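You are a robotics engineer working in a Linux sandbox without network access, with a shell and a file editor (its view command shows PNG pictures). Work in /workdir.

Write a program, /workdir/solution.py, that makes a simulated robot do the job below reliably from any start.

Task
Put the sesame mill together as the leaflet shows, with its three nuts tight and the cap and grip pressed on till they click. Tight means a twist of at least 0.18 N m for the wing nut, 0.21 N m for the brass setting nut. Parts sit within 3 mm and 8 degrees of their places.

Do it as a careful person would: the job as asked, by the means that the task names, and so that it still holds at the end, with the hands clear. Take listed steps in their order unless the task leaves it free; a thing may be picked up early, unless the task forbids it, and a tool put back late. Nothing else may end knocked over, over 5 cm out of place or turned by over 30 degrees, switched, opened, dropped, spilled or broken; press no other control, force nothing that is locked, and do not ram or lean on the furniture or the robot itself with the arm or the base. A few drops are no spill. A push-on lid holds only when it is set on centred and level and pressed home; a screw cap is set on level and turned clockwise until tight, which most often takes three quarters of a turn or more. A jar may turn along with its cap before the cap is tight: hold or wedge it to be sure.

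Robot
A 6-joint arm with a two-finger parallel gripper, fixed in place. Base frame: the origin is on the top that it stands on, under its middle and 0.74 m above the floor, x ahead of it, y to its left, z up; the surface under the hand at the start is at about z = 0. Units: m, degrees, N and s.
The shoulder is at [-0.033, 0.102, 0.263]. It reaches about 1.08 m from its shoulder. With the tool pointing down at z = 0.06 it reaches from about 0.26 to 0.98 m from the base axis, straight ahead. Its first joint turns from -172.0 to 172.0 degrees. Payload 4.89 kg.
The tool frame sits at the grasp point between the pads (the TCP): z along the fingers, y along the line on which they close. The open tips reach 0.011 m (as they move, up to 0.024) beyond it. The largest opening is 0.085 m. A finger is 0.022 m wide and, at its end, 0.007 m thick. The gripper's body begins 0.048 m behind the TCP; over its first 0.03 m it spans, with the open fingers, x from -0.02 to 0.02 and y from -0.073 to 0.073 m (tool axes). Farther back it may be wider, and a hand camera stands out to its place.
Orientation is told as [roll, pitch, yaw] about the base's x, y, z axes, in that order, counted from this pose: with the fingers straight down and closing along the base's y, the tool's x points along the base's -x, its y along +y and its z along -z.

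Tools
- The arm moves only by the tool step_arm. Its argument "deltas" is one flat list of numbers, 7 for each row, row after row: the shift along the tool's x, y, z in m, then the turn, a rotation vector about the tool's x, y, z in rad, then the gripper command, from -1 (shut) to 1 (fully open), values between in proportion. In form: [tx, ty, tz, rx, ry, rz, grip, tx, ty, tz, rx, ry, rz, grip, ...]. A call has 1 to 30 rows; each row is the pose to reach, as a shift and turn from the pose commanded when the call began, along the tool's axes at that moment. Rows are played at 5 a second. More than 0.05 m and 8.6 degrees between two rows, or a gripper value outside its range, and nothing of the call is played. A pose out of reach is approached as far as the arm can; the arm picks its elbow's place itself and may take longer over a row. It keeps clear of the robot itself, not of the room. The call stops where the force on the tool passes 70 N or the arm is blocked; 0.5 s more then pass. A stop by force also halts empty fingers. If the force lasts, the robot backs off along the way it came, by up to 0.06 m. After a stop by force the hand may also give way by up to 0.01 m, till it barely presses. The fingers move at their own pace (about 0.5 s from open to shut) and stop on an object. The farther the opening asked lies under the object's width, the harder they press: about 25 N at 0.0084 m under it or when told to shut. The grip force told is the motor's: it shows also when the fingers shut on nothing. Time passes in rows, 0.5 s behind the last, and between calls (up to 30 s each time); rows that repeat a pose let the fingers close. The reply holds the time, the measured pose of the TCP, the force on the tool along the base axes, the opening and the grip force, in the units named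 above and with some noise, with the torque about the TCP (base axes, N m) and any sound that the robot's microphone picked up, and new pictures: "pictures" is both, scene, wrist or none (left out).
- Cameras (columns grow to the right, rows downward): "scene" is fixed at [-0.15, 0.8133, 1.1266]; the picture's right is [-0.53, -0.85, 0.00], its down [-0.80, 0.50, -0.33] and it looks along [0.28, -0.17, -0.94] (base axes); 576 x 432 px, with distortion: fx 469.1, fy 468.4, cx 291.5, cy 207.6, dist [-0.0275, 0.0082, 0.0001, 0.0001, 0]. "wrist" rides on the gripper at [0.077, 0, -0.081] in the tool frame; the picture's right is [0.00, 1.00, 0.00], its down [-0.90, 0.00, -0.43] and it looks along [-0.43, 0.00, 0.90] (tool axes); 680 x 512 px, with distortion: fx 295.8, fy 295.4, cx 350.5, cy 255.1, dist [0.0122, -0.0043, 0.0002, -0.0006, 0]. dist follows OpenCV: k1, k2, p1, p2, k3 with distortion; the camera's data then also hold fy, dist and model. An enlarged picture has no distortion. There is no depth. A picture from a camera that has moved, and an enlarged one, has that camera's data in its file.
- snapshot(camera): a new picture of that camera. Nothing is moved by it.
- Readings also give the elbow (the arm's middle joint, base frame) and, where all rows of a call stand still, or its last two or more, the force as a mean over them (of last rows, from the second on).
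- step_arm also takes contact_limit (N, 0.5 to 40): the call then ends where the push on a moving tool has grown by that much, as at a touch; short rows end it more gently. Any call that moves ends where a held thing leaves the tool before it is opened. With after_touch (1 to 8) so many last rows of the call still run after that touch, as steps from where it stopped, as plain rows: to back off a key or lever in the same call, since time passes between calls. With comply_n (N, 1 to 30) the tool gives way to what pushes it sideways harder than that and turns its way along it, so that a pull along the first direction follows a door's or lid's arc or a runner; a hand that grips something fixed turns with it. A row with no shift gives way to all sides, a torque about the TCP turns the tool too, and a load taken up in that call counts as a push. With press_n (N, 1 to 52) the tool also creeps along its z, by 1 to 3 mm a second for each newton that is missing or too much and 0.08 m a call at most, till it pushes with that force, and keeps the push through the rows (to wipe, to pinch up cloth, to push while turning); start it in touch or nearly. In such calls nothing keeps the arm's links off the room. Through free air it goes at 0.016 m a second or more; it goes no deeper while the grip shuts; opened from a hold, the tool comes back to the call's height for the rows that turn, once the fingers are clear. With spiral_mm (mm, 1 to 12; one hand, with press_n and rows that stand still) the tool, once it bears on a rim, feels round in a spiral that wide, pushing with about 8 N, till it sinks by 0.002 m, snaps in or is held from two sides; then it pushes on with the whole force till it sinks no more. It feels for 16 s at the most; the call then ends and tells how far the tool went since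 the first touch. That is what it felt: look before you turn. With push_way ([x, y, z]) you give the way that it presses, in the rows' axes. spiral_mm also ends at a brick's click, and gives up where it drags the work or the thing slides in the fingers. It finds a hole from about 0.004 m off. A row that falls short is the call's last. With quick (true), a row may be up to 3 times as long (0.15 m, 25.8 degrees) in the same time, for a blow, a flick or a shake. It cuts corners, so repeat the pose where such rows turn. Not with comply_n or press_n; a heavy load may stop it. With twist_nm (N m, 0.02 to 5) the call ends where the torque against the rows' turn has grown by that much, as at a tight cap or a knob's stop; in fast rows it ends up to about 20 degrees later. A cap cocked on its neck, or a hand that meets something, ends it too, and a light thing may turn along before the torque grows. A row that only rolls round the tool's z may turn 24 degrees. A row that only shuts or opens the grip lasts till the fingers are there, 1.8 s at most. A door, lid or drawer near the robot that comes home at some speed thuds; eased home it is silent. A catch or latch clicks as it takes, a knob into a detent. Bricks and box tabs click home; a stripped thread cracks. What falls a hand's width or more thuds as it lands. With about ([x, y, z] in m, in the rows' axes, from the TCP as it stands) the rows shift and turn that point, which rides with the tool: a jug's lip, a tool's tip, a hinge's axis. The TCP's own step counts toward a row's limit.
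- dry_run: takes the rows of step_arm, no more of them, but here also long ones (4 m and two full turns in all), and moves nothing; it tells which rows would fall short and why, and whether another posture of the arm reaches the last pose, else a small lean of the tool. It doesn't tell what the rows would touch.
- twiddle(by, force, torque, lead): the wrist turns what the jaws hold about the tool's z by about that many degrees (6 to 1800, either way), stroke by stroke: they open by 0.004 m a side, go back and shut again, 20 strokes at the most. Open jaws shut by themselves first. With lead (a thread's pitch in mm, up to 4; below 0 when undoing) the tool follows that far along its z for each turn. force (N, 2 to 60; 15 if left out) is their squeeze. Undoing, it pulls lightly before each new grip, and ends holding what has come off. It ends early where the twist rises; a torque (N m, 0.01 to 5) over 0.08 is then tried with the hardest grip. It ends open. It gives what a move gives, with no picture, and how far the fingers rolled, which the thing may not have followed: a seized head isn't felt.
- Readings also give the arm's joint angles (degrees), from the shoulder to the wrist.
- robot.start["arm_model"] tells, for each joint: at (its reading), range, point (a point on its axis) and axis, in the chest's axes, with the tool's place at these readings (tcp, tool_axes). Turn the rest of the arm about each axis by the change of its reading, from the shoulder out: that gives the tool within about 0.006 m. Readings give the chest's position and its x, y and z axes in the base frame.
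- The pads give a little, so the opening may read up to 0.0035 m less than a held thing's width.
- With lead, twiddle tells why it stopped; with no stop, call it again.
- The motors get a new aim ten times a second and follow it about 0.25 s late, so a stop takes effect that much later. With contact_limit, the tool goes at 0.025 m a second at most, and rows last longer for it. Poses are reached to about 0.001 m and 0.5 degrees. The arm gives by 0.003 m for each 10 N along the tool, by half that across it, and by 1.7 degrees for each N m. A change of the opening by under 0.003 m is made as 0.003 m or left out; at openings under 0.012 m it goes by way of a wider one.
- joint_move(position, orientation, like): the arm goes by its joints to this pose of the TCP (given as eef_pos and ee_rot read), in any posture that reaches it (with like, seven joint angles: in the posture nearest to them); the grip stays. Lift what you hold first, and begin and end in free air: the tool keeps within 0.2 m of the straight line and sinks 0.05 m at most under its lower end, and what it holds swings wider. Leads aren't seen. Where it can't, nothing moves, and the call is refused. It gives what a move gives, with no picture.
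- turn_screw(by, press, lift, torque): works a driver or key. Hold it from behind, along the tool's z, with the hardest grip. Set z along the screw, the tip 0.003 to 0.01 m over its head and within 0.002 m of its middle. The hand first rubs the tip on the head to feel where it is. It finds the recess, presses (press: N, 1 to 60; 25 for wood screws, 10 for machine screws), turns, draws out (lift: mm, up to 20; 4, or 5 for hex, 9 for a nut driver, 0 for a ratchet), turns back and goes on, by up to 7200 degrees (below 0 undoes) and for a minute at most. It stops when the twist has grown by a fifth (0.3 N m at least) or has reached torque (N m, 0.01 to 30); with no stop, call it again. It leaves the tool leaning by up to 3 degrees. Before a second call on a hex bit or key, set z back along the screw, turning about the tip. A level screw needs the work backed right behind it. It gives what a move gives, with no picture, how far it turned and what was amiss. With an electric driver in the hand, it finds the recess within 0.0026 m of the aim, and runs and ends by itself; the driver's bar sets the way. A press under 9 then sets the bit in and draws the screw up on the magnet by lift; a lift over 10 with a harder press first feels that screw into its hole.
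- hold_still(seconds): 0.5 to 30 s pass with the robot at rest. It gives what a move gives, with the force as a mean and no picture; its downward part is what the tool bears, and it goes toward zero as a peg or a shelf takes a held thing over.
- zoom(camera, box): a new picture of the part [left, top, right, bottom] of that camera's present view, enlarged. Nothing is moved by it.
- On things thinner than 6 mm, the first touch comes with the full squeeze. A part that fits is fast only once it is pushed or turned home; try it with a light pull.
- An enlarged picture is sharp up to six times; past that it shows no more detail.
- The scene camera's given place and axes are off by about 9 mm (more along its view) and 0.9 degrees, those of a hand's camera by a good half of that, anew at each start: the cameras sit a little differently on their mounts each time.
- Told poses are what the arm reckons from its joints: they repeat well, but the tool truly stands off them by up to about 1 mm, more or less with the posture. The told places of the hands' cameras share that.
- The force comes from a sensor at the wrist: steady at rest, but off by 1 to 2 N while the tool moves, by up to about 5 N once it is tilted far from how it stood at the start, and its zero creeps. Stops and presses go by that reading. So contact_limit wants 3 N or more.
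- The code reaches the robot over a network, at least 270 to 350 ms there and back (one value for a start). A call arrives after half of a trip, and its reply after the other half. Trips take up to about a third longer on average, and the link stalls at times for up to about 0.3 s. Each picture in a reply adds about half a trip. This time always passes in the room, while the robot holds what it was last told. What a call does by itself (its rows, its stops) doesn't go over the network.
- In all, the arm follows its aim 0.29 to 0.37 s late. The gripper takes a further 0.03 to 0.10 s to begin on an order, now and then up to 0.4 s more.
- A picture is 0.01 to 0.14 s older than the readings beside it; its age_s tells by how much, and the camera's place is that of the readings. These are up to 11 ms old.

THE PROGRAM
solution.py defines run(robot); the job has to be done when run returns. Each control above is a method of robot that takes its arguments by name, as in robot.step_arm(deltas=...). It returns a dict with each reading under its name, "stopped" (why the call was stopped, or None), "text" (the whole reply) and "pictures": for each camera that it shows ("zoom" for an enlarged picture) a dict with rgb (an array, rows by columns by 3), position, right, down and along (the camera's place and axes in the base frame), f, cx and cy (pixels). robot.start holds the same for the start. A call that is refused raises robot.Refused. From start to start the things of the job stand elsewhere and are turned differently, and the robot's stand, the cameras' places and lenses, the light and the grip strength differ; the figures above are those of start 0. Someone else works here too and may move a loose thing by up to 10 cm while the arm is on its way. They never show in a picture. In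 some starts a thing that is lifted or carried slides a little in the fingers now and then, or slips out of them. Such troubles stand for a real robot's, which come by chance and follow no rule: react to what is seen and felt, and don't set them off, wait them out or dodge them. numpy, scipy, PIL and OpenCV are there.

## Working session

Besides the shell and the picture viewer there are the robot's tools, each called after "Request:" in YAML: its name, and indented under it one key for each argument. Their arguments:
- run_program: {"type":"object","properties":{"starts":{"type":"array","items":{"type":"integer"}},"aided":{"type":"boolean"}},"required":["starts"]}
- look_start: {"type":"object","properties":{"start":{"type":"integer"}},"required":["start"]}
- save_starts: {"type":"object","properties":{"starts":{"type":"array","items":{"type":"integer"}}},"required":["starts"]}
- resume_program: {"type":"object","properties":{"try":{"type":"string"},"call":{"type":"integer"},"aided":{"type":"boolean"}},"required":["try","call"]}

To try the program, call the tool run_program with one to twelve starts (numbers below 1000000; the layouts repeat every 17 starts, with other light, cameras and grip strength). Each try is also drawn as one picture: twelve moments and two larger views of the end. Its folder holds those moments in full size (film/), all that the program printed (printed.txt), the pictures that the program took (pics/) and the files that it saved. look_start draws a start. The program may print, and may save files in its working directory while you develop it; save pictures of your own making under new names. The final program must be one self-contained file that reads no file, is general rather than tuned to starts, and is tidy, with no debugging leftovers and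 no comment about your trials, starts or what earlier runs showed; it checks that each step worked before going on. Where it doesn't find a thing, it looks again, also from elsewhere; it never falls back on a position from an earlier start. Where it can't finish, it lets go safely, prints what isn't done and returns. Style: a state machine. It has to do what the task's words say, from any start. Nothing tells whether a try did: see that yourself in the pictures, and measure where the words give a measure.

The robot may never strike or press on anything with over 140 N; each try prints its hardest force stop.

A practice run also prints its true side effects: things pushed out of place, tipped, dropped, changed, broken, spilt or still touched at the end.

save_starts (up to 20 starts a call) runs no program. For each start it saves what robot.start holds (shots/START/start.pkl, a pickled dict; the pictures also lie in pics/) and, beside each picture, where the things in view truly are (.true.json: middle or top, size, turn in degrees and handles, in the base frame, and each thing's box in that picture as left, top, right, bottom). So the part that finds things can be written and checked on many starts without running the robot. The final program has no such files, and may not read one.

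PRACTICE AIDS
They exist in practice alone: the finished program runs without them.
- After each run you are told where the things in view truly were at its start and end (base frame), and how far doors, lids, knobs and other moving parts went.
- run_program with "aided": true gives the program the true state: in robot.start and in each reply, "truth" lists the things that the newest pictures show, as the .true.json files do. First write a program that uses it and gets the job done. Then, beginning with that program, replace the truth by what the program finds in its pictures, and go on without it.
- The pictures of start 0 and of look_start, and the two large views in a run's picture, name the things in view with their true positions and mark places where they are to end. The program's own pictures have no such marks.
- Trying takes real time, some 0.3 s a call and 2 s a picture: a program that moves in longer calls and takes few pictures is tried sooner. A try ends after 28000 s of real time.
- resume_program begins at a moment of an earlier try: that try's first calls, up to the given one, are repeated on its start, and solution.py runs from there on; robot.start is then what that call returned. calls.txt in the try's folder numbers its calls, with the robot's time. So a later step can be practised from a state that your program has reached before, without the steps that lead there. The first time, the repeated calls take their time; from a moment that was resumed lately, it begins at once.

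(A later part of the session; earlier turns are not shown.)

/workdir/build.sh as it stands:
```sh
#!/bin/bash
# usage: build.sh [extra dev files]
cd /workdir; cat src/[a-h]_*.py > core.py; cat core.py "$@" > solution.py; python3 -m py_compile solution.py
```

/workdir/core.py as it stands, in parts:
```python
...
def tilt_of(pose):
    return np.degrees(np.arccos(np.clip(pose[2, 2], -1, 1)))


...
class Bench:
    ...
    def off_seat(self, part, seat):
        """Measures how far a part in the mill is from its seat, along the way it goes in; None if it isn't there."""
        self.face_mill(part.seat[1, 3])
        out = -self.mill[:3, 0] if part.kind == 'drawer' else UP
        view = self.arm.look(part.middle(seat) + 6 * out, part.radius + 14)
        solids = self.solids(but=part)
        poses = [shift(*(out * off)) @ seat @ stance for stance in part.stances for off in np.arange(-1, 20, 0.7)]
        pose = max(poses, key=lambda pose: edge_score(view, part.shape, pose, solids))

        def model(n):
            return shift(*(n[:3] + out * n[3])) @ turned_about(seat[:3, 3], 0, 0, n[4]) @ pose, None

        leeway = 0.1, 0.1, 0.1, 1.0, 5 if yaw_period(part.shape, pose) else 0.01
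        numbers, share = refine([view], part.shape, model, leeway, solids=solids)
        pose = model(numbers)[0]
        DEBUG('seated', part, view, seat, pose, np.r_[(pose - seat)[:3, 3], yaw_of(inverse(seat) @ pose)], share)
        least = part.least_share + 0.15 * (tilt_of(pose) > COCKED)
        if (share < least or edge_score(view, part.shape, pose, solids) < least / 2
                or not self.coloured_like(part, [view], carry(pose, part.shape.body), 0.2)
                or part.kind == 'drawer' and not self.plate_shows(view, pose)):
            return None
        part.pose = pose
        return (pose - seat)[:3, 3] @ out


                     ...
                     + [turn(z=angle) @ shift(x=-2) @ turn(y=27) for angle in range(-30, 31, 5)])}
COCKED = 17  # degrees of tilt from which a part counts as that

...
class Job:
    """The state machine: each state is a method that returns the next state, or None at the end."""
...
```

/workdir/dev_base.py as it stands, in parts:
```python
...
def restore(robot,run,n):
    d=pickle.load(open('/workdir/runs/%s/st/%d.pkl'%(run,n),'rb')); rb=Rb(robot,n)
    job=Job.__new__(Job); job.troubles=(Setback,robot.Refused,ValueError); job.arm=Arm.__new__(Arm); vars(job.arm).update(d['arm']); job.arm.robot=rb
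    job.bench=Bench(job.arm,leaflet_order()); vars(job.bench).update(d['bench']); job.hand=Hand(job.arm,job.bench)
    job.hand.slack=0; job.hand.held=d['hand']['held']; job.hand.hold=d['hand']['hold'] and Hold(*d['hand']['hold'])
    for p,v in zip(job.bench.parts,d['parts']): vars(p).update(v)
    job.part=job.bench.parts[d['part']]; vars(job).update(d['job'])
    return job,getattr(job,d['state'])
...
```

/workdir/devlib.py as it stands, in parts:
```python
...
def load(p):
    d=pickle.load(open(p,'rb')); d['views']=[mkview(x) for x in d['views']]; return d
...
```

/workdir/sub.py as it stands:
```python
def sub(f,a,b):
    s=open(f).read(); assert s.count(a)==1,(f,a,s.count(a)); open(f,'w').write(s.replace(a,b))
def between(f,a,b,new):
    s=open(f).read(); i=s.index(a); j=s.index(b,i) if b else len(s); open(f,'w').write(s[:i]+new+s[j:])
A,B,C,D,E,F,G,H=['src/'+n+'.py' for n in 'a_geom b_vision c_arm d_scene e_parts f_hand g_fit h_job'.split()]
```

```bash
cd /workdir; python3 - <<'E'
from sub import *
sub(D,"least = part.least_share + 0.15 * (tilt_of(pose) > COCKED)","least = max(part.least_share, 0.42 * (tilt_of(pose) > COCKED))")
sub(E,"COCKED = 17  # degrees of tilt from which a part counts as that","COCKED = 17  # the tilt beyond which a part on its seat counts as cocked")
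E
cat src/[a-h]_*.py > core.py; (OMP_NUM_THREADS=1 timeout 400 python3 -u t58.py crank '47' ; OMP_NUM_THREADS=1 timeout 300 python3 -u t58.py crank '48') > tmp/c1.txt 2>&1 &  (for k in 'wing nut' disc runner; do OMP_NUM_THREADS=1 timeout 130 python3 -u t58.py "$k" '48' | head -8; done) > tmp/c2.txt 2>&1; wait; cut -c1-140 tmp/c1.txt tmp/c2.txt; grep -n "STATE" runs/048_start25/log.txt | sed -n 4,12p;  grep -n "STATE find hopper" runs/048_start1[57]/log.txt | head -20 | cut -c1-100
```

```text
047_start0 519 off 16.9 was 16.8/0.50 share 0.57 tilt 27  [(array([ -2., -35., 134.]), 27)] 9.7s
047_start0 520 off 16.9 was 16.8/0.49 share 0.56 tilt 27  [(array([ -2., -35., 134.]), 27)] 9.7s
047_start0 536 off 0.4 was 0.5/0.62 share 0.61 tilt 4  [(array([  1., -36., 132.]), 4)] 9.2s
048_start12 538 off None was 11.0/0.41 share 0.40 tilt 27  [(array([ 156., -176.,   12.]), 0)] 9.4s
048_start12 575 off 7.4 was 7.4/0.50 share 0.53 tilt 6  [(array([  4., -35., 135.]), 11)] 9.1s
048_start12 587 off 1.0 was 1.0/0.59 share 0.59 tilt 0  [(array([  4., -34., 132.]), 4)] 8.5s
048_start13 598 off 0.2 was 0.2/0.68 share 0.68 tilt 4  [(array([  1., -35., 132.]), 4)] 8.7s
048_start16 543 off 0.6 was 0.7/0.57 share 0.56 tilt 2  [(array([  2., -35., 132.]), 4)] 8.4s
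048_start18 533 off 1.1 was 1.1/0.59 share 0.58 tilt 4  [(array([  1., -34., 132.]), 4)] 9.2s
048_start20 494 off 0.7 was 0.7/0.60 share 0.60 tilt 4  [(array([  0., -35., 132.]), 4)] 8.4s
048_start25 874 off 0.4 was 0.4/0.53 share 0.53 tilt 2  [(array([  1., -35., 132.]), 4)] 8.9s
048_start12 331 off 6.1 was 6.1/0.78 share 0.78 tilt 0  [(array([ -0., -63.,  89.]), 0), (array([-146., -284.,   10.]), 0)] 10.7s
048_start12 412 off -0.0 was 0.3/0.75 share 0.75 tilt 0  [(array([ -0., -63.,  83.]), 0), (array([-146., -284.,   10.]), 0)] 10.6s
048_start12 426 off 6.0 was 6.1/0.78 share 0.78 tilt 0  [(array([ -0., -63.,  83.]), 0), (array([ 0., 65., 89.]), 0)] 10.3s
048_start12 427 off 6.1 was 6.1/0.80 share 0.80 tilt 0  [(array([ -0., -63.,  83.]), 0), (array([ 0., 65., 89.]), 0)] 10.6s
048_start12 509 off 0.2 was 0.4/0.73 share 0.73 tilt 0  [(array([ -0., -63.,  83.]), 0), (array([ 0., 65., 83.]), 0)] 10.0s
048_start13 287 off 6.1 was 6.1/0.75 share 0.75 tilt 0  [(array([  0., -64.,  89.]), 0), (array([   4., -277.,   10.]), 0)] 9.8s
048_start13 371 off 0.2 was 0.2/0.78 share 0.77 tilt 0  [(array([  0., -64.,  83.]), 0), (array([   4., -277.,   10.]), 0)] 9.8s
048_start13 476 off 6.1 was 6.1/0.81 share 0.81 tilt 0  [(array([  0., -64.,  83.]), 0), (array([-0., 64., 89.]), 0)] 10.6s
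Traceback (most recent call last):
  File "/workdir/t58.py", line 17, in <module>
    print(run,n,'off',off and round(off,1),'was %.1f/%.2f'%(length(d['numbers'][:3]),d['share']),'share %.2f tilt %.0f'%INFO[0][:2],ex,[(np.
    ~~~~~^^^^^^^^^^^^^^^^^^^^^^^^^^^^^^^^^^^^^^^^^^^^^^^^^^^^^^^^^^^^^^^^^^^^^^^^^^^^^^^^^^^^^^^^^^^^^^^^^^^^^^^^^^^^^^^^^^^^^^^^^^^^^^^^^^^
BrokenPipeError: [Errno 32] Broken pipe
048_start12 91 off -0.5 was 0.5/0.82 share 0.82 tilt 0  [(array([ 0.,  1., 60.]), 0)] 9.2s
048_start13 114 off -0.5 was 0.6/0.83 share 0.83 tilt 0  [(array([ 0.,  0., 60.]), 0)] 9.4s
048_start15 134 off 0.1 was 0.2/0.75 share 0.75 tilt 0  [(array([ 0.,  0., 60.]), 0)] 10.1s
048_start16 115 off -0.2 was 0.4/0.81 share 0.81 tilt 0  [(array([ 1.,  0., 60.]), 0)] 10.3s
048_start17 93 off 0.4 was 0.4/0.90 share 0.90 tilt 0  [(array([ 1.,  0., 60.]), 0)] 10.2s
048_start18 117 off -0.9 was 0.9/0.72 share 0.72 tilt 0  [(array([-1.,  1., 60.]), 0)] 10.6s
048_start19 109 off 0.2 was 0.3/0.76 share 0.76 tilt 0  [(array([ 0.,  0., 60.]), 0)] 10.1s
048_start20 119 off -0.1 was 0.2/0.82 share 0.82 tilt 0  [(array([ 0.,  0., 60.]), 0)] 10.3s
Traceback (most recent call last):
  File "/workdir/t58.py", line 17, in <module>
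    print(run,n,'off',off and round(off,1),'was %.1f/%.2f'%(length(d['numbers'][:3]),d['share']),'share %.2f tilt %.0f'%INFO[0][:2],ex,[(np.
    ~~~~~^^^^^^^^^^^^^^^^^^^^^^^^^^^^^^^^^^^^^^^^^^^^^^^^^^^^^^^^^^^^^^^^^^^^^^^^^^^^^^^^^^^^^^^^^^^^^^^^^^^^^^^^^^^^^^^^^^^^^^^^^^^^^^^^^^^
BrokenPipeError: [Errno 32] Broken pipe
048_start12 123 off -0.1 was 0.3/0.79 share 0.79 tilt 0  [(array([  0.,   1., 100.]), 0)] 8.0s
048_start13 176 off -0.2 was 0.3/0.72 share 0.72 tilt 0  [(array([  0.,   0., 100.]), 0)] 8.0s
048_start15 149 off 0.6 was 0.6/0.64 share 0.63 tilt 0  [(array([  0.,   0., 100.]), 0)] 8.9s
048_start16 153 off 0.3 was 0.5/0.70 share 0.70 tilt 0  [(array([  1.,   0., 100.]), 0)] 9.1s
048_start17 107 off 0.2 was 0.3/0.63 share 0.63 tilt 0  [(array([ -0.,   0., 100.]), 0)] 9.3s
048_start17 108 off 0.2 was 0.3/0.66 share 0.66 tilt 0  [(array([ -0.,   0., 100.]), 0)] 9.0s
048_start17 119 off -0.1 was 0.3/0.63 share 0.63 tilt 0  [(array([ -0.,   0., 100.]), 0)] 8.8s
048_start18 131 off 0.1 was 0.3/0.57 share 0.57 tilt 0  [(array([  0.,   1., 100.]), 0)] 9.0s
Traceback (most recent call last):
  File "/workdir/t58.py", line 17, in <module>
    print(run,n,'off',off and round(off,1),'was %.1f/%.2f'%(length(d['numbers'][:3]),d['share']),'share %.2f tilt %.0f'%INFO[0][:2],ex,[(np.
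    ~~~~~^^^^^^^^^^^^^^^^^^^^^^^^^^^^^^^^^^^^^^^^^^^^^^^^^^^^^^^^^^^^^^^^^^^^^^^^^^^^^^^^^^^^^^^^^^^^^^^^^^^^^^^^^^^^^^^^^^^^^^^^^^^^^^^^^^^
BrokenPipeError: [Errno 32] Broken pipe
19:36 STATE take drawer t=67
21:43 STATE put drawer t=109
24:45 STATE recover drawer t=114
25:49 STATE find drawer t=120
29:59 STATE take drawer t=172
31:65 STATE put drawer t=198
33:74 STATE push drawer t=217
36:78 STATE recover drawer t=227
41:82 STATE check drawer t=234
runs/048_start15/log.txt:143:424 STATE find hopper t=1265
runs/048_start15/log.txt:175:575 STATE find hopper t=1750
runs/048_start15/log.txt:187:602 STATE find hopper t=1857
runs/048_start15/log.txt:211:669 STATE find hopper t=2110
runs/048_start15/log.txt:235:736 STATE find hopper t=2356
runs/048_start15/log.txt:261:802 STATE find hopper t=2623
runs/048_start15/log.txt:288:868 STATE find hopper t=2927
runs/048_start15/log.txt:314:931 STATE find hopper t=3190
runs/048_start17/log.txt:125:422 STATE find hopper t=1219
runs/048_start17/log.txt:155:492 STATE find hopper t=1555
runs/048_start17/log.txt:181:559 STATE find hopper t=1844
runs/048_start17/log.txt:206:625 STATE find hopper t=2101
runs/048_start17/log.txt:231:691 STATE find hopper t=2360
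runs/048_start17/log.txt:260:757 STATE find hopper t=2660
runs/048_start17/log.txt:287:825 STATE find hopper t=2970
runs/048_start17/log.txt:314:892 STATE find hopper t=3270
runs/048_start17/log.txt:341:958 STATE find hopper t=3576
runs/048_start17/log.txt:366:1024 STATE find hopper t=3847
```

```bash
cd /workdir; cat > dev_y.py <<'E'

class Short(Job):
    def choose(self):
        return None if self.target.done else Job.choose(self)
def run(robot):
    t=robot.start['time']
    r,n=min([(198,'048_start25',65),(217,'048_start25',74),(1750,'048_start15',575),(1219,'048_start17',422),(910,'048_start20',339)],key=lambda e:abs(e[0]-t))[1:]
    job,state=restore(robot,r,n)
    job.__class__=Short; Short.target=job.part; job.part.steps=28
    if n==339:
        Short.target=job.bench.parts[8]; job.bench.parts[6].steps=45
    job.run(state)
E
./build.sh dev_base.py dev_y.py; grep -n "^339 STATE\|^74 STATE" runs/048_start2[05]/log.txt; python3 -c "
import pickle
for r,n in (('048_start20',339),('048_start25',74),('048_start25',65),('048_start15',575),('048_start17',422)): print(pickle.load(open('runs/%s/st/%d.pkl'%(r,n),'rb'))['state'])"
```

```text
runs/048_start20/log.txt:116:339 STATE choose first wing nut t=910
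runs/048_start20/log.txt:117:339 STATE take second wing nut t=910
runs/048_start25/log.txt:33:74 STATE push drawer t=217
take
push
put
find
find
```

Request:
resume_program:
  try: "048_start25"
  call: 74
  aided: true

```text
start 25: the program ran to its end; ended at 350 s after 44 calls; force stops 0; side effects: none; picture: runs/049_start25/film.png
truly, at the start (base frame, m): meal drawer middle [0.57, 0.114, 0.017], turned -120.0 degrees; short brass bush middle [0.6, 0.432, 0.007], turned -151.0 degrees; lower grinding disc middle [0.714, 0.589, 0.006], turned -149.0 degrees; mill runner middle [0.619, 0.51, 0.033], turned -148.0 degrees; mill housing middle [0.859, 0.486, 0.022], turned -108.0 degrees; white spacer middle [0.373, 0.022, 0.006], turned -102.0 degrees; white spacer middle [0.407, -0.055, 0.006], turned -97.0 degrees; steel hopper middle [0.688, 0.33, 0.016], turned -121.0 degrees; mill crank middle [0.449, 0.012, 0.012], turned -118.0 degrees; blue collar middle [0.342, 0.057, 0.004], turned -129.0 degrees; wing nut middle [0.449, 0.159, 0.01], turned -152.0 degrees; wing nut middle [0.431, 0.097, 0.01], turned -166.0 degrees; crank grip middle [0.338, 0.241, 0.018], turned -121.0 degrees; brass setting nut middle [0.489, 0.24, 0.007], turned -167.0 degrees; axle cap middle [0.381, 0.076, 0.008], turned -121.0 degrees; mill leaflet middle [0.742, -0.017, 0.133], turned -143.0 degrees
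truly, at the end (base frame, m): meal drawer middle [0.593, 0.256, 0.025], turned -135.0 degrees; short brass bush middle [0.6, 0.432, 0.007], turned -151.0 degrees; lower grinding disc middle [0.714, 0.589, 0.006], turned -149.0 degrees; mill runner middle [0.619, 0.51, 0.033], turned -148.0 degrees; mill housing middle [0.859, 0.486, 0.022], turned -108.0 degrees; white spacer middle [0.373, 0.022, 0.006], turned -102.0 degrees; white spacer middle [0.407, -0.055, 0.006], turned -97.0 degrees; steel hopper middle [0.688, 0.33, 0.016], turned -121.0 degrees; mill crank middle [0.449, 0.012, 0.012], turned -118.0 degrees; blue collar middle [0.342, 0.057, 0.004], turned -129.0 degrees; wing nut middle [0.452, 0.158, 0.01], turned -148.0 degrees; wing nut middle [0.431, 0.097, 0.01], turned -166.0 degrees; crank grip middle [0.338, 0.241, 0.018], turned -121.0 degrees; brass setting nut middle [0.489, 0.24, 0.007], turned -167.0 degrees; axle cap middle [0.381, 0.076, 0.008], turned -121.0 degrees; mill leaflet middle [0.742, -0.017, 0.133], turned -143.0 degrees
drawer: it is not in its place
```

Request:
resume_program:
  try: "048_start25"
  call: 65
  aided: true

```text
start 25: the program ran to its end; ended at 325 s after 46 calls; force stops 0; side effects: none; picture: runs/050_start25/film.png
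truly, at the start (base frame, m): meal drawer middle [0.57, 0.114, 0.017], turned -120.0 degrees; short brass bush middle [0.6, 0.432, 0.007], turned -151.0 degrees; lower grinding disc middle [0.714, 0.589, 0.006], turned -149.0 degrees; mill runner middle [0.619, 0.51, 0.033], turned -148.0 degrees; mill housing middle [0.859, 0.486, 0.022], turned -108.0 degrees; white spacer middle [0.373, 0.022, 0.006], turned -102.0 degrees; white spacer middle [0.407, -0.055, 0.006], turned -97.0 degrees; steel hopper middle [0.688, 0.33, 0.016], turned -121.0 degrees; mill crank middle [0.449, 0.012, 0.012], turned -118.0 degrees; blue collar middle [0.342, 0.057, 0.004], turned -129.0 degrees; wing nut middle [0.449, 0.159, 0.01], turned -152.0 degrees; wing nut middle [0.431, 0.097, 0.01], turned -166.0 degrees; crank grip middle [0.338, 0.241, 0.018], turned -121.0 degrees; brass setting nut middle [0.489, 0.24, 0.007], turned -167.0 degrees; axle cap middle [0.381, 0.076, 0.008], turned -121.0 degrees; mill leaflet middle [0.742, -0.017, 0.133], turned -143.0 degrees
truly, at the end (base frame, m): meal drawer middle [0.593, 0.256, 0.025], turned -135.0 degrees; short brass bush middle [0.6, 0.432, 0.007], turned -151.0 degrees; lower grinding disc middle [0.714, 0.589, 0.006], turned -149.0 degrees; mill runner middle [0.619, 0.51, 0.033], turned -148.0 degrees; mill housing middle [0.859, 0.486, 0.022], turned -108.0 degrees; white spacer middle [0.373, 0.022, 0.006], turned -102.0 degrees; white spacer middle [0.407, -0.055, 0.006], turned -97.0 degrees; steel hopper middle [0.688, 0.33, 0.016], turned -121.0 degrees; mill crank middle [0.449, 0.012, 0.012], turned -118.0 degrees; blue collar middle [0.342, 0.057, 0.004], turned -129.0 degrees; wing nut middle [0.452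, 0.158, 0.01], turned -148.0 degrees; wing nut middle [0.431, 0.097, 0.01], turned -166.0 degrees; crank grip middle [0.338, 0.241, 0.018], turned -121.0 degrees; brass setting nut middle [0.489, 0.24, 0.007], turned -167.0 degrees; axle cap middle [0.381, 0.076, 0.008], turned -121.0 degrees; mill leaflet middle [0.742, -0.017, 0.133], turned -143.0 degrees
drawer: it does not bear on the plate
```

Request:
resume_program:
  try: "048_start17"
  call: 422
  aided: true

```text
start 17: the program ran to its end; ended at 1288 s after 17 calls; force stops 0; side effects: none; picture: runs/051_start17/film.png
truly, at the start (base frame, m): meal drawer middle [0.305, 0.436, 0.017], turned -73.0 degrees; short brass bush middle [0.075, 0.712, 0.007], turned -86.0 degrees; lower grinding disc middle [0.083, 0.899, 0.006], turned -66.0 degrees; mill runner middle [0.085, 0.807, 0.033], turned -94.0 degrees; mill housing middle [0.401, 0.924, 0.022], turned -124.0 degrees; white spacer middle [0.167, 0.294, 0.006], turned -98.0 degrees; steel hopper middle [0.23, 0.732, 0.016], turned -82.0 degrees; mill crank middle [0.362, 0.322, 0.012], turned -82.0 degrees; blue collar middle [0.102, 0.384, 0.004], turned -114.0 degrees; wing nut middle [0.089, 0.445, 0.01], turned -86.0 degrees; wing nut middle [0.297, 0.28, 0.01], turned -89.0 degrees; crank grip middle [0.011, 0.449, 0.018], turned -109.0 degrees; brass setting nut middle [0.137, 0.476, 0.007], turned -53.0 degrees; axle cap middle [0.214, 0.323, 0.008], turned -98.0 degrees
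truly, at the end (base frame, m): meal drawer middle [0.239, 0.601, 0.025], turned -90.0 degrees; mill runner middle [0.25, 0.6, 0.1], turned -148.0 degrees; mill housing middle [0.251, 0.6, 0.076], turned 90.0 degrees; white spacer middle [0.251, 0.535, 0.068], turned -53.0 degrees; white spacer middle [0.25, 0.664, 0.068], turned -148.0 degrees; steel hopper middle [0.25, 0.6, 0.102], turned -59.0 degrees; mill crank middle [0.362, 0.322, 0.012], turned -82.0 degrees; blue collar middle [0.102, 0.384, 0.004], turned -114.0 degrees; wing nut middle [0.25, 0.536, 0.083], turned -136.0 degrees; wing nut middle [0.25, 0.664, 0.083], turned -138.0 degrees; crank grip middle [0.011, 0.449, 0.018], turned -109.0 degrees; brass setting nut middle [0.137, 0.476, 0.007], turned -53.0 degrees; axle cap middle [0.214, 0.323, 0.008], turned -98.0 degrees; mill leaflet middle [0.556, 0.572, 0.133], turned -93.0 degrees
```

```bash
cd /workdir; for r in 049_start25 050_start25 051_start17; do echo == $r; cut -c1-200 runs/$r/log.txt; done; python3 - <<'E'
import pickle
d=pickle.load(open('/workdir/runs/048_start20/st/339.pkl','rb'));print(d['part'],[p['done'] for p in d['parts']])
E
sed -i "s/Short.target=job.bench.parts\[8\]; job.bench.parts\[6\].steps=45/Short.target=job.bench.parts[8]; job.bench.parts[6].steps=46; state=job.choose/" dev_y.py; ./build.sh dev_base.py dev_y.py
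```

```text
== 049_start25
74 STATE push drawer t=217
78   pushed -104.4
78 STATE check drawer t=227
80   seated drawer [-6.7   6.69  0.01  0.08] 0.33 | est [585.6 263.   25. ] true [523 330  25] t0 y-141.0 z[0.008, 0.042]
80 STATE recover drawer t=230
84 STATE find drawer t=236
85   seated drawer [-7.72  7.77 -0.   -0.13] 0.33 | est [584.6 264.1  25. ] true [523 330  25] t0 y-141.0 z[0.008, 0.042]
89   found drawer 0.67/0.80[523. 330.  25.]t0 0.62/0.77[538. 312.  25.]t0 0.52/0.69[525. 328.  25.]t180
95   found drawer 0.34/0.59[523. 330.  25.]t180 0.31/0.51[523. 330.  25.]t0 0.11/0.44[529. 336.  34.]t90
95   examine drawer [0.1 0.4] 0.63 | est [522.8 330.2  25. ] true [523 330  25] t0 y-141.0 z[0.008, 0.042]
95 STATE take drawer t=290
99   confirm drawer [-0.42  0.07  0.  ] 0.59 | est [522.5 330.3  25. ] true [523 330  25] t0 y-141.0 z[0.008, 0.042]
102 STATE put drawer t=314
104   inspect drawer [ 0.24 -0.19  0.21  0.35  0.13] 0.6 | est [517.1 331.4  45.4] true [518 331  45] t0 y-135.0 z[0.028, 0.062]
111 STATE push drawer t=332
116   pushed 0.8
116 STATE check drawer t=346
118   seated drawer [-0.98  1.03  0.04 -0.74] 0.56 | est [591.5 257.4  25. ] true [593 256  25] t0 y-135.0 z[0.008, 0.042]
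118 STATE choose drawer t=349
== 050_start25
65 STATE put drawer t=198
67   inspect drawer [ 0.02 -0.02  0.23  0.24  0.31] 0.44 | est [517.6 331.4  45. ] true [520 330  60] t5 y-135.0 z[0.037, 0.082]
71 STATE recover drawer t=212
79 STATE find drawer t=229
83   found drawer 0.53/0.70[302. 145.  17.]t0 0.51/0.74[302. 145.  17.]t180 0.36/0.62[320. 130.  17.]t0
89   found drawer 0.30/0.55[302. 145.  17.]t0 0.28/0.60[302. 145.  17.]t180 0.09/0.42[299. 141.  26.]t90
89   examine drawer [0.1  0.34] 0.61 | est [301.7 144.9  17. ] true [302 145  17] t0 y-130.0 z[0.0, 0.034]
89 STATE take drawer t=265
92   confirm drawer [-0.05  0.21  0.  ] 0.63 | est [301.7 145.2  17. ] true [302 145  17] t0 y-130.0 z[0.0, 0.034]
95 STATE put drawer t=289
97   inspect drawer [ 0.4  -0.4   0.4   0.86  0.16] 0.75 | est [517.3 331.6  45.3] true [518 331  44] t0 y-135.0 z[0.027, 0.061]
104 STATE push drawer t=306
109   pushed 0.8
109 STATE check drawer t=322
111   seated drawer [-1.29  1.26  0.04 -0.36] 0.55 | est [591.1 257.6  25. ] true [593 256  25] t0 y-135.0 z[0.008, 0.042]
111 STATE choose drawer t=324
== 051_start17
422 STATE find hopper t=1219
424   seated hopper [  -7.43    0.05    9.03 -178.82] 0.78 | est [237.4 599.7 110.1] true [237 600 110] t20 y-101.0 z[0.076, 0.144]
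424 STATE check hopper t=1223
425   seated hopper [  -7.43    0.05    9.03 -178.81] 0.79 | est [237.4 599.7 110.1] true [237 600 110] t20 y-101.0 z[0.076, 0.144]
425 STATE reseat hopper t=1223
430 STATE put hopper t=1266
432   inspect hopper [ 0.32  0.48 -0.17 -0.56  0.11] 0.89 | est [250.3 599.6 188.9] true [250 600 189] t0 y-59.0 z[0.173, 0.206]
437 STATE check hopper t=1283
439   seated hopper [-0.06  0.23  0.44  0.  ] 0.91 | est [250.3 600.  102.4] true [250 600 102] t0 y-59.0 z[0.086, 0.118]
439 STATE choose hopper t=1287
8 [True, True, True, True, True, True, True, True, False, False, False, False, False, False, False]
```

Request:
resume_program:
  try: "048_start15"
  call: 575
  aided: true

```text
start 15: the program ran to its end; ended at 1816 s after 18 calls; force stops 0; side effects: none; picture: runs/052_start15/film.png
truly, at the start (base frame, m): meal drawer middle [0.241, 0.491, 0.017], turned -90.0 degrees; short brass bush middle [0.07, 0.613, 0.007], turned -60.0 degrees; lower grinding disc middle [0.109, 0.81, 0.006], turned -83.0 degrees; mill runner middle [0.092, 0.681, 0.033], turned -84.0 degrees; mill housing middle [0.306, 0.925, 0.022], turned -104.0 degrees; white spacer middle [0.08, 0.344, 0.006], turned -101.0 degrees; white spacer middle [0.37, 0.238, 0.006], turned -105.0 degrees; steel hopper middle [0.302, 0.747, 0.016], turned -69.0 degrees; mill crank middle [0.256, 0.32, 0.012], turned -79.0 degrees; blue collar middle [0.166, 0.367, 0.004], turned -100.0 degrees; wing nut middle [0.329, 0.462, 0.01], turned -101.0 degrees; wing nut middle [0.34, 0.314, 0.01], turned -85.0 degrees; crank grip middle [0.043, 0.515, 0.018], turned -62.0 degrees; brass setting nut middle [0.141, 0.509, 0.007], turned -100.0 degrees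; axle cap middle [0.122, 0.384, 0.008], turned -122.0 degrees; forming tube middle [0.303, 0.052, 0.017], turned -90.0 degrees
truly, at the end (base frame, m): meal drawer middle [0.238, 0.6, 0.025], turned -90.0 degrees; mill runner middle [0.25, 0.6, 0.1], turned -88.0 degrees; mill housing middle [0.25, 0.6, 0.076], turned 90.0 degrees; white spacer middle [0.25, 0.664, 0.068], turned 109.0 degrees; white spacer middle [0.25, 0.536, 0.068], turned -31.0 degrees; steel hopper middle [0.25, 0.6, 0.102], turned 2.0 degrees; mill crank middle [0.256, 0.32, 0.012], turned -79.0 degrees; blue collar middle [0.166, 0.367, 0.004], turned -100.0 degrees; wing nut middle [0.25, 0.664, 0.083], turned -135.0 degrees; wing nut middle [0.25, 0.536, 0.083], turned -135.0 degrees; crank grip middle [0.043, 0.515, 0.018], turned -62.0 degrees; brass setting nut middle [0.141, 0.509, 0.007], turned -100.0 degrees; axle cap middle [0.122, 0.384, 0.008], turned -122.0 degrees; mill leaflet middle [0.484, 0.669, 0.133], turned -93.0 degrees
```

Request:
resume_program:
  try: "048_start20"
  call: 339
  aided: true

```text
start 20: the program ran to its end; ended at 1100 s after 57 calls; force stops 0; side effects: none; picture: runs/053_start20/film.png
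truly, at the start (base frame, m): meal drawer middle [0.188, 0.466, 0.017], turned -106.0 degrees; short brass bush middle [0.112, 0.704, 0.007], turned -117.0 degrees; lower grinding disc middle [0.034, 0.795, 0.006], turned -130.0 degrees; mill runner middle [0.169, 0.829, 0.033], turned -82.0 degrees; mill housing middle [0.387, 0.894, 0.022], turned -94.0 degrees; white spacer middle [0.211, 0.236, 0.006], turned -81.0 degrees; white spacer middle [0.27, 0.218, 0.006], turned -78.0 degrees; steel hopper middle [0.277, 0.721, 0.016], turned -79.0 degrees; mill crank middle [0.383, 0.384, 0.012], turned -58.0 degrees; blue collar middle [0.215, 0.317, 0.004], turned -66.0 degrees; wing nut middle [0.328, 0.473, 0.01], turned -120.0 degrees; wing nut middle [0.307, 0.401, 0.01], turned -122.0 degrees; crank grip middle [0.05, 0.52, 0.018], turned -96.0 degrees; brass setting nut middle [0.1, 0.572, 0.007], turned -98.0 degrees; axle cap middle [0.264, 0.359, 0.008], turned -121.0 degrees
truly, at the end (base frame, m): meal drawer middle [0.239, 0.6, 0.025], turned -90.0 degrees; mill runner middle [0.25, 0.6, 0.1], turned -88.0 degrees; mill housing middle [0.251, 0.6, 0.076], turned 90.0 degrees; white spacer middle [0.251, 0.536, 0.068], turned -54.0 degrees; steel hopper middle [0.277, 0.721, 0.016], turned -79.0 degrees; mill crank middle [0.383, 0.384, 0.012], turned -58.0 degrees; blue collar middle [0.215, 0.317, 0.004], turned -66.0 degrees; wing nut middle [0.25, 0.536, 0.083], turned -141.0 degrees; wing nut middle [0.307, 0.401, 0.01], turned -122.0 degrees; crank grip middle [0.05, 0.52, 0.018], turned -96.0 degrees; brass setting nut middle [0.051, 0.41, 0.007], turned -69.0 degrees; axle cap middle [0.264, 0.359, 0.008], turned -121.0 degrees; mill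 leaflet middle [0.546, 0.542, 0.133], turned -87.0 degrees
second spacer: it is no longer on its stud
Not done: second spacer, second wing nut, hopper, crank, blue collar, brass setting nut, axle cap, crank grip
```

```bash
cd /workdir; cat final.py; python3 final.py; wc -l solution.py; grep -n "DEBUG\|open(\|pickle\|truth" solution.py; python3 -c "import solution"; sed -n 1,40p solution.py; awk 'length>120' solution.py | head; cp -r src src_054
```

```text
"""builds the clean solution.py from src/"""
import re,glob,ast,sys
parts=[open(f).read().strip('\n') for f in sorted(glob.glob('src/[a-h]_*.py'))]
s='\n\n\n'.join(parts)+'\n'
s=re.sub(r'(?m)^ *DEBUG\w*\(.*\n','',s)
a="    def run(self, state=None):\n        state = state or self.find_mill\n"; assert a in s
s=s.replace(a,"    def run(self):\n        state = self.find_mill\n")
assert 'DEBUG' not in s
t=ast.parse(s)
used={n.id for n in ast.walk(t) if isinstance(n,ast.Name) and isinstance(n.ctx,ast.Load)}|{n.attr for n in ast.walk(t) if isinstance(n,ast.Attribute) and isinstance(n.ctx,ast.Load)}
for n in ast.walk(t):
    if isinstance(n,(ast.FunctionDef,ast.ClassDef)) and n.name not in used and not n.name.startswith('__'): print('unused def',n.name)
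    if isinstance(n,ast.Name) and isinstance(n.ctx,ast.Store) and n.id not in used and n.id!='_': print('unused name',n.id,n.lineno)
    if isinstance(n,ast.Attribute) and isinstance(n.ctx,ast.Store) and n.attr not in used: print('unused attr',n.attr,n.lineno)
    if isinstance(n,ast.alias) and (n.asname or n.name) not in used: print('unused import',n.name)
    if isinstance(n,ast.FunctionDef):
        loads={m.id for m in ast.walk(n) if isinstance(m,ast.Name) and isinstance(m.ctx,ast.Load)}
        for x in [a.arg for a in n.args.args]+[m.id for m in ast.walk(n) if isinstance(m,ast.Name) and isinstance(m.ctx,ast.Store)]:
            if x not in loads and x not in('_','self'): print('unused local',n.name,x)
for i,l in enumerate(s.split('\n'),1):
    if len(l)>120 or l!=l.rstrip(): print('line',i,len(l),l[:60])
open(sys.argv[1] if len(sys.argv)>1 else 'solution.py','w').write(s); print(s.count('\n'),'lines')
2098 lines
2098 solution.py
"""Puts the sesame mill together as its leaflet shows.

The hand's camera finds the mill and the parts by matching their edges. A state machine (Job, at the end) then takes
one part after the other, sets it in, fastens it and looks whether it sits right; after a setback it frees the hand,
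looks for the part again and goes on.

Lengths are in mm and angles in degrees. A pose is a 4 x 4 matrix in the robot's base frame.
"""
from contextlib import suppress
from functools import cached_property, lru_cache
from itertools import product
from typing import NamedTuple

import cv2
import numpy as np
from scipy.optimize import least_squares
from scipy.spatial.distance import cdist
from scipy.spatial.transform import Rotation

# ---------------------------------------------------------------- poses

UP = np.array([0.0, 0.0, 1.0])
FINGERS_DOWN = np.diag([-1.0, 1.0, -1.0, 1.0])


def shift(x=0.0, y=0.0, z=0.0):
    pose = np.eye(4)
    pose[:3, 3] = x, y, z
    return pose


def turn(x=0.0, y=0.0, z=0.0):
    """The pose turned by this rotation vector."""
    pose = np.eye(4)
    pose[:3, :3] = cv2.Rodrigues(np.radians([x, y, z], dtype=float))[0]
    return pose


def upright(x, y, z=0.0, yaw=0.0):
    return shift(x, y, z) @ turn(z=yaw)
```

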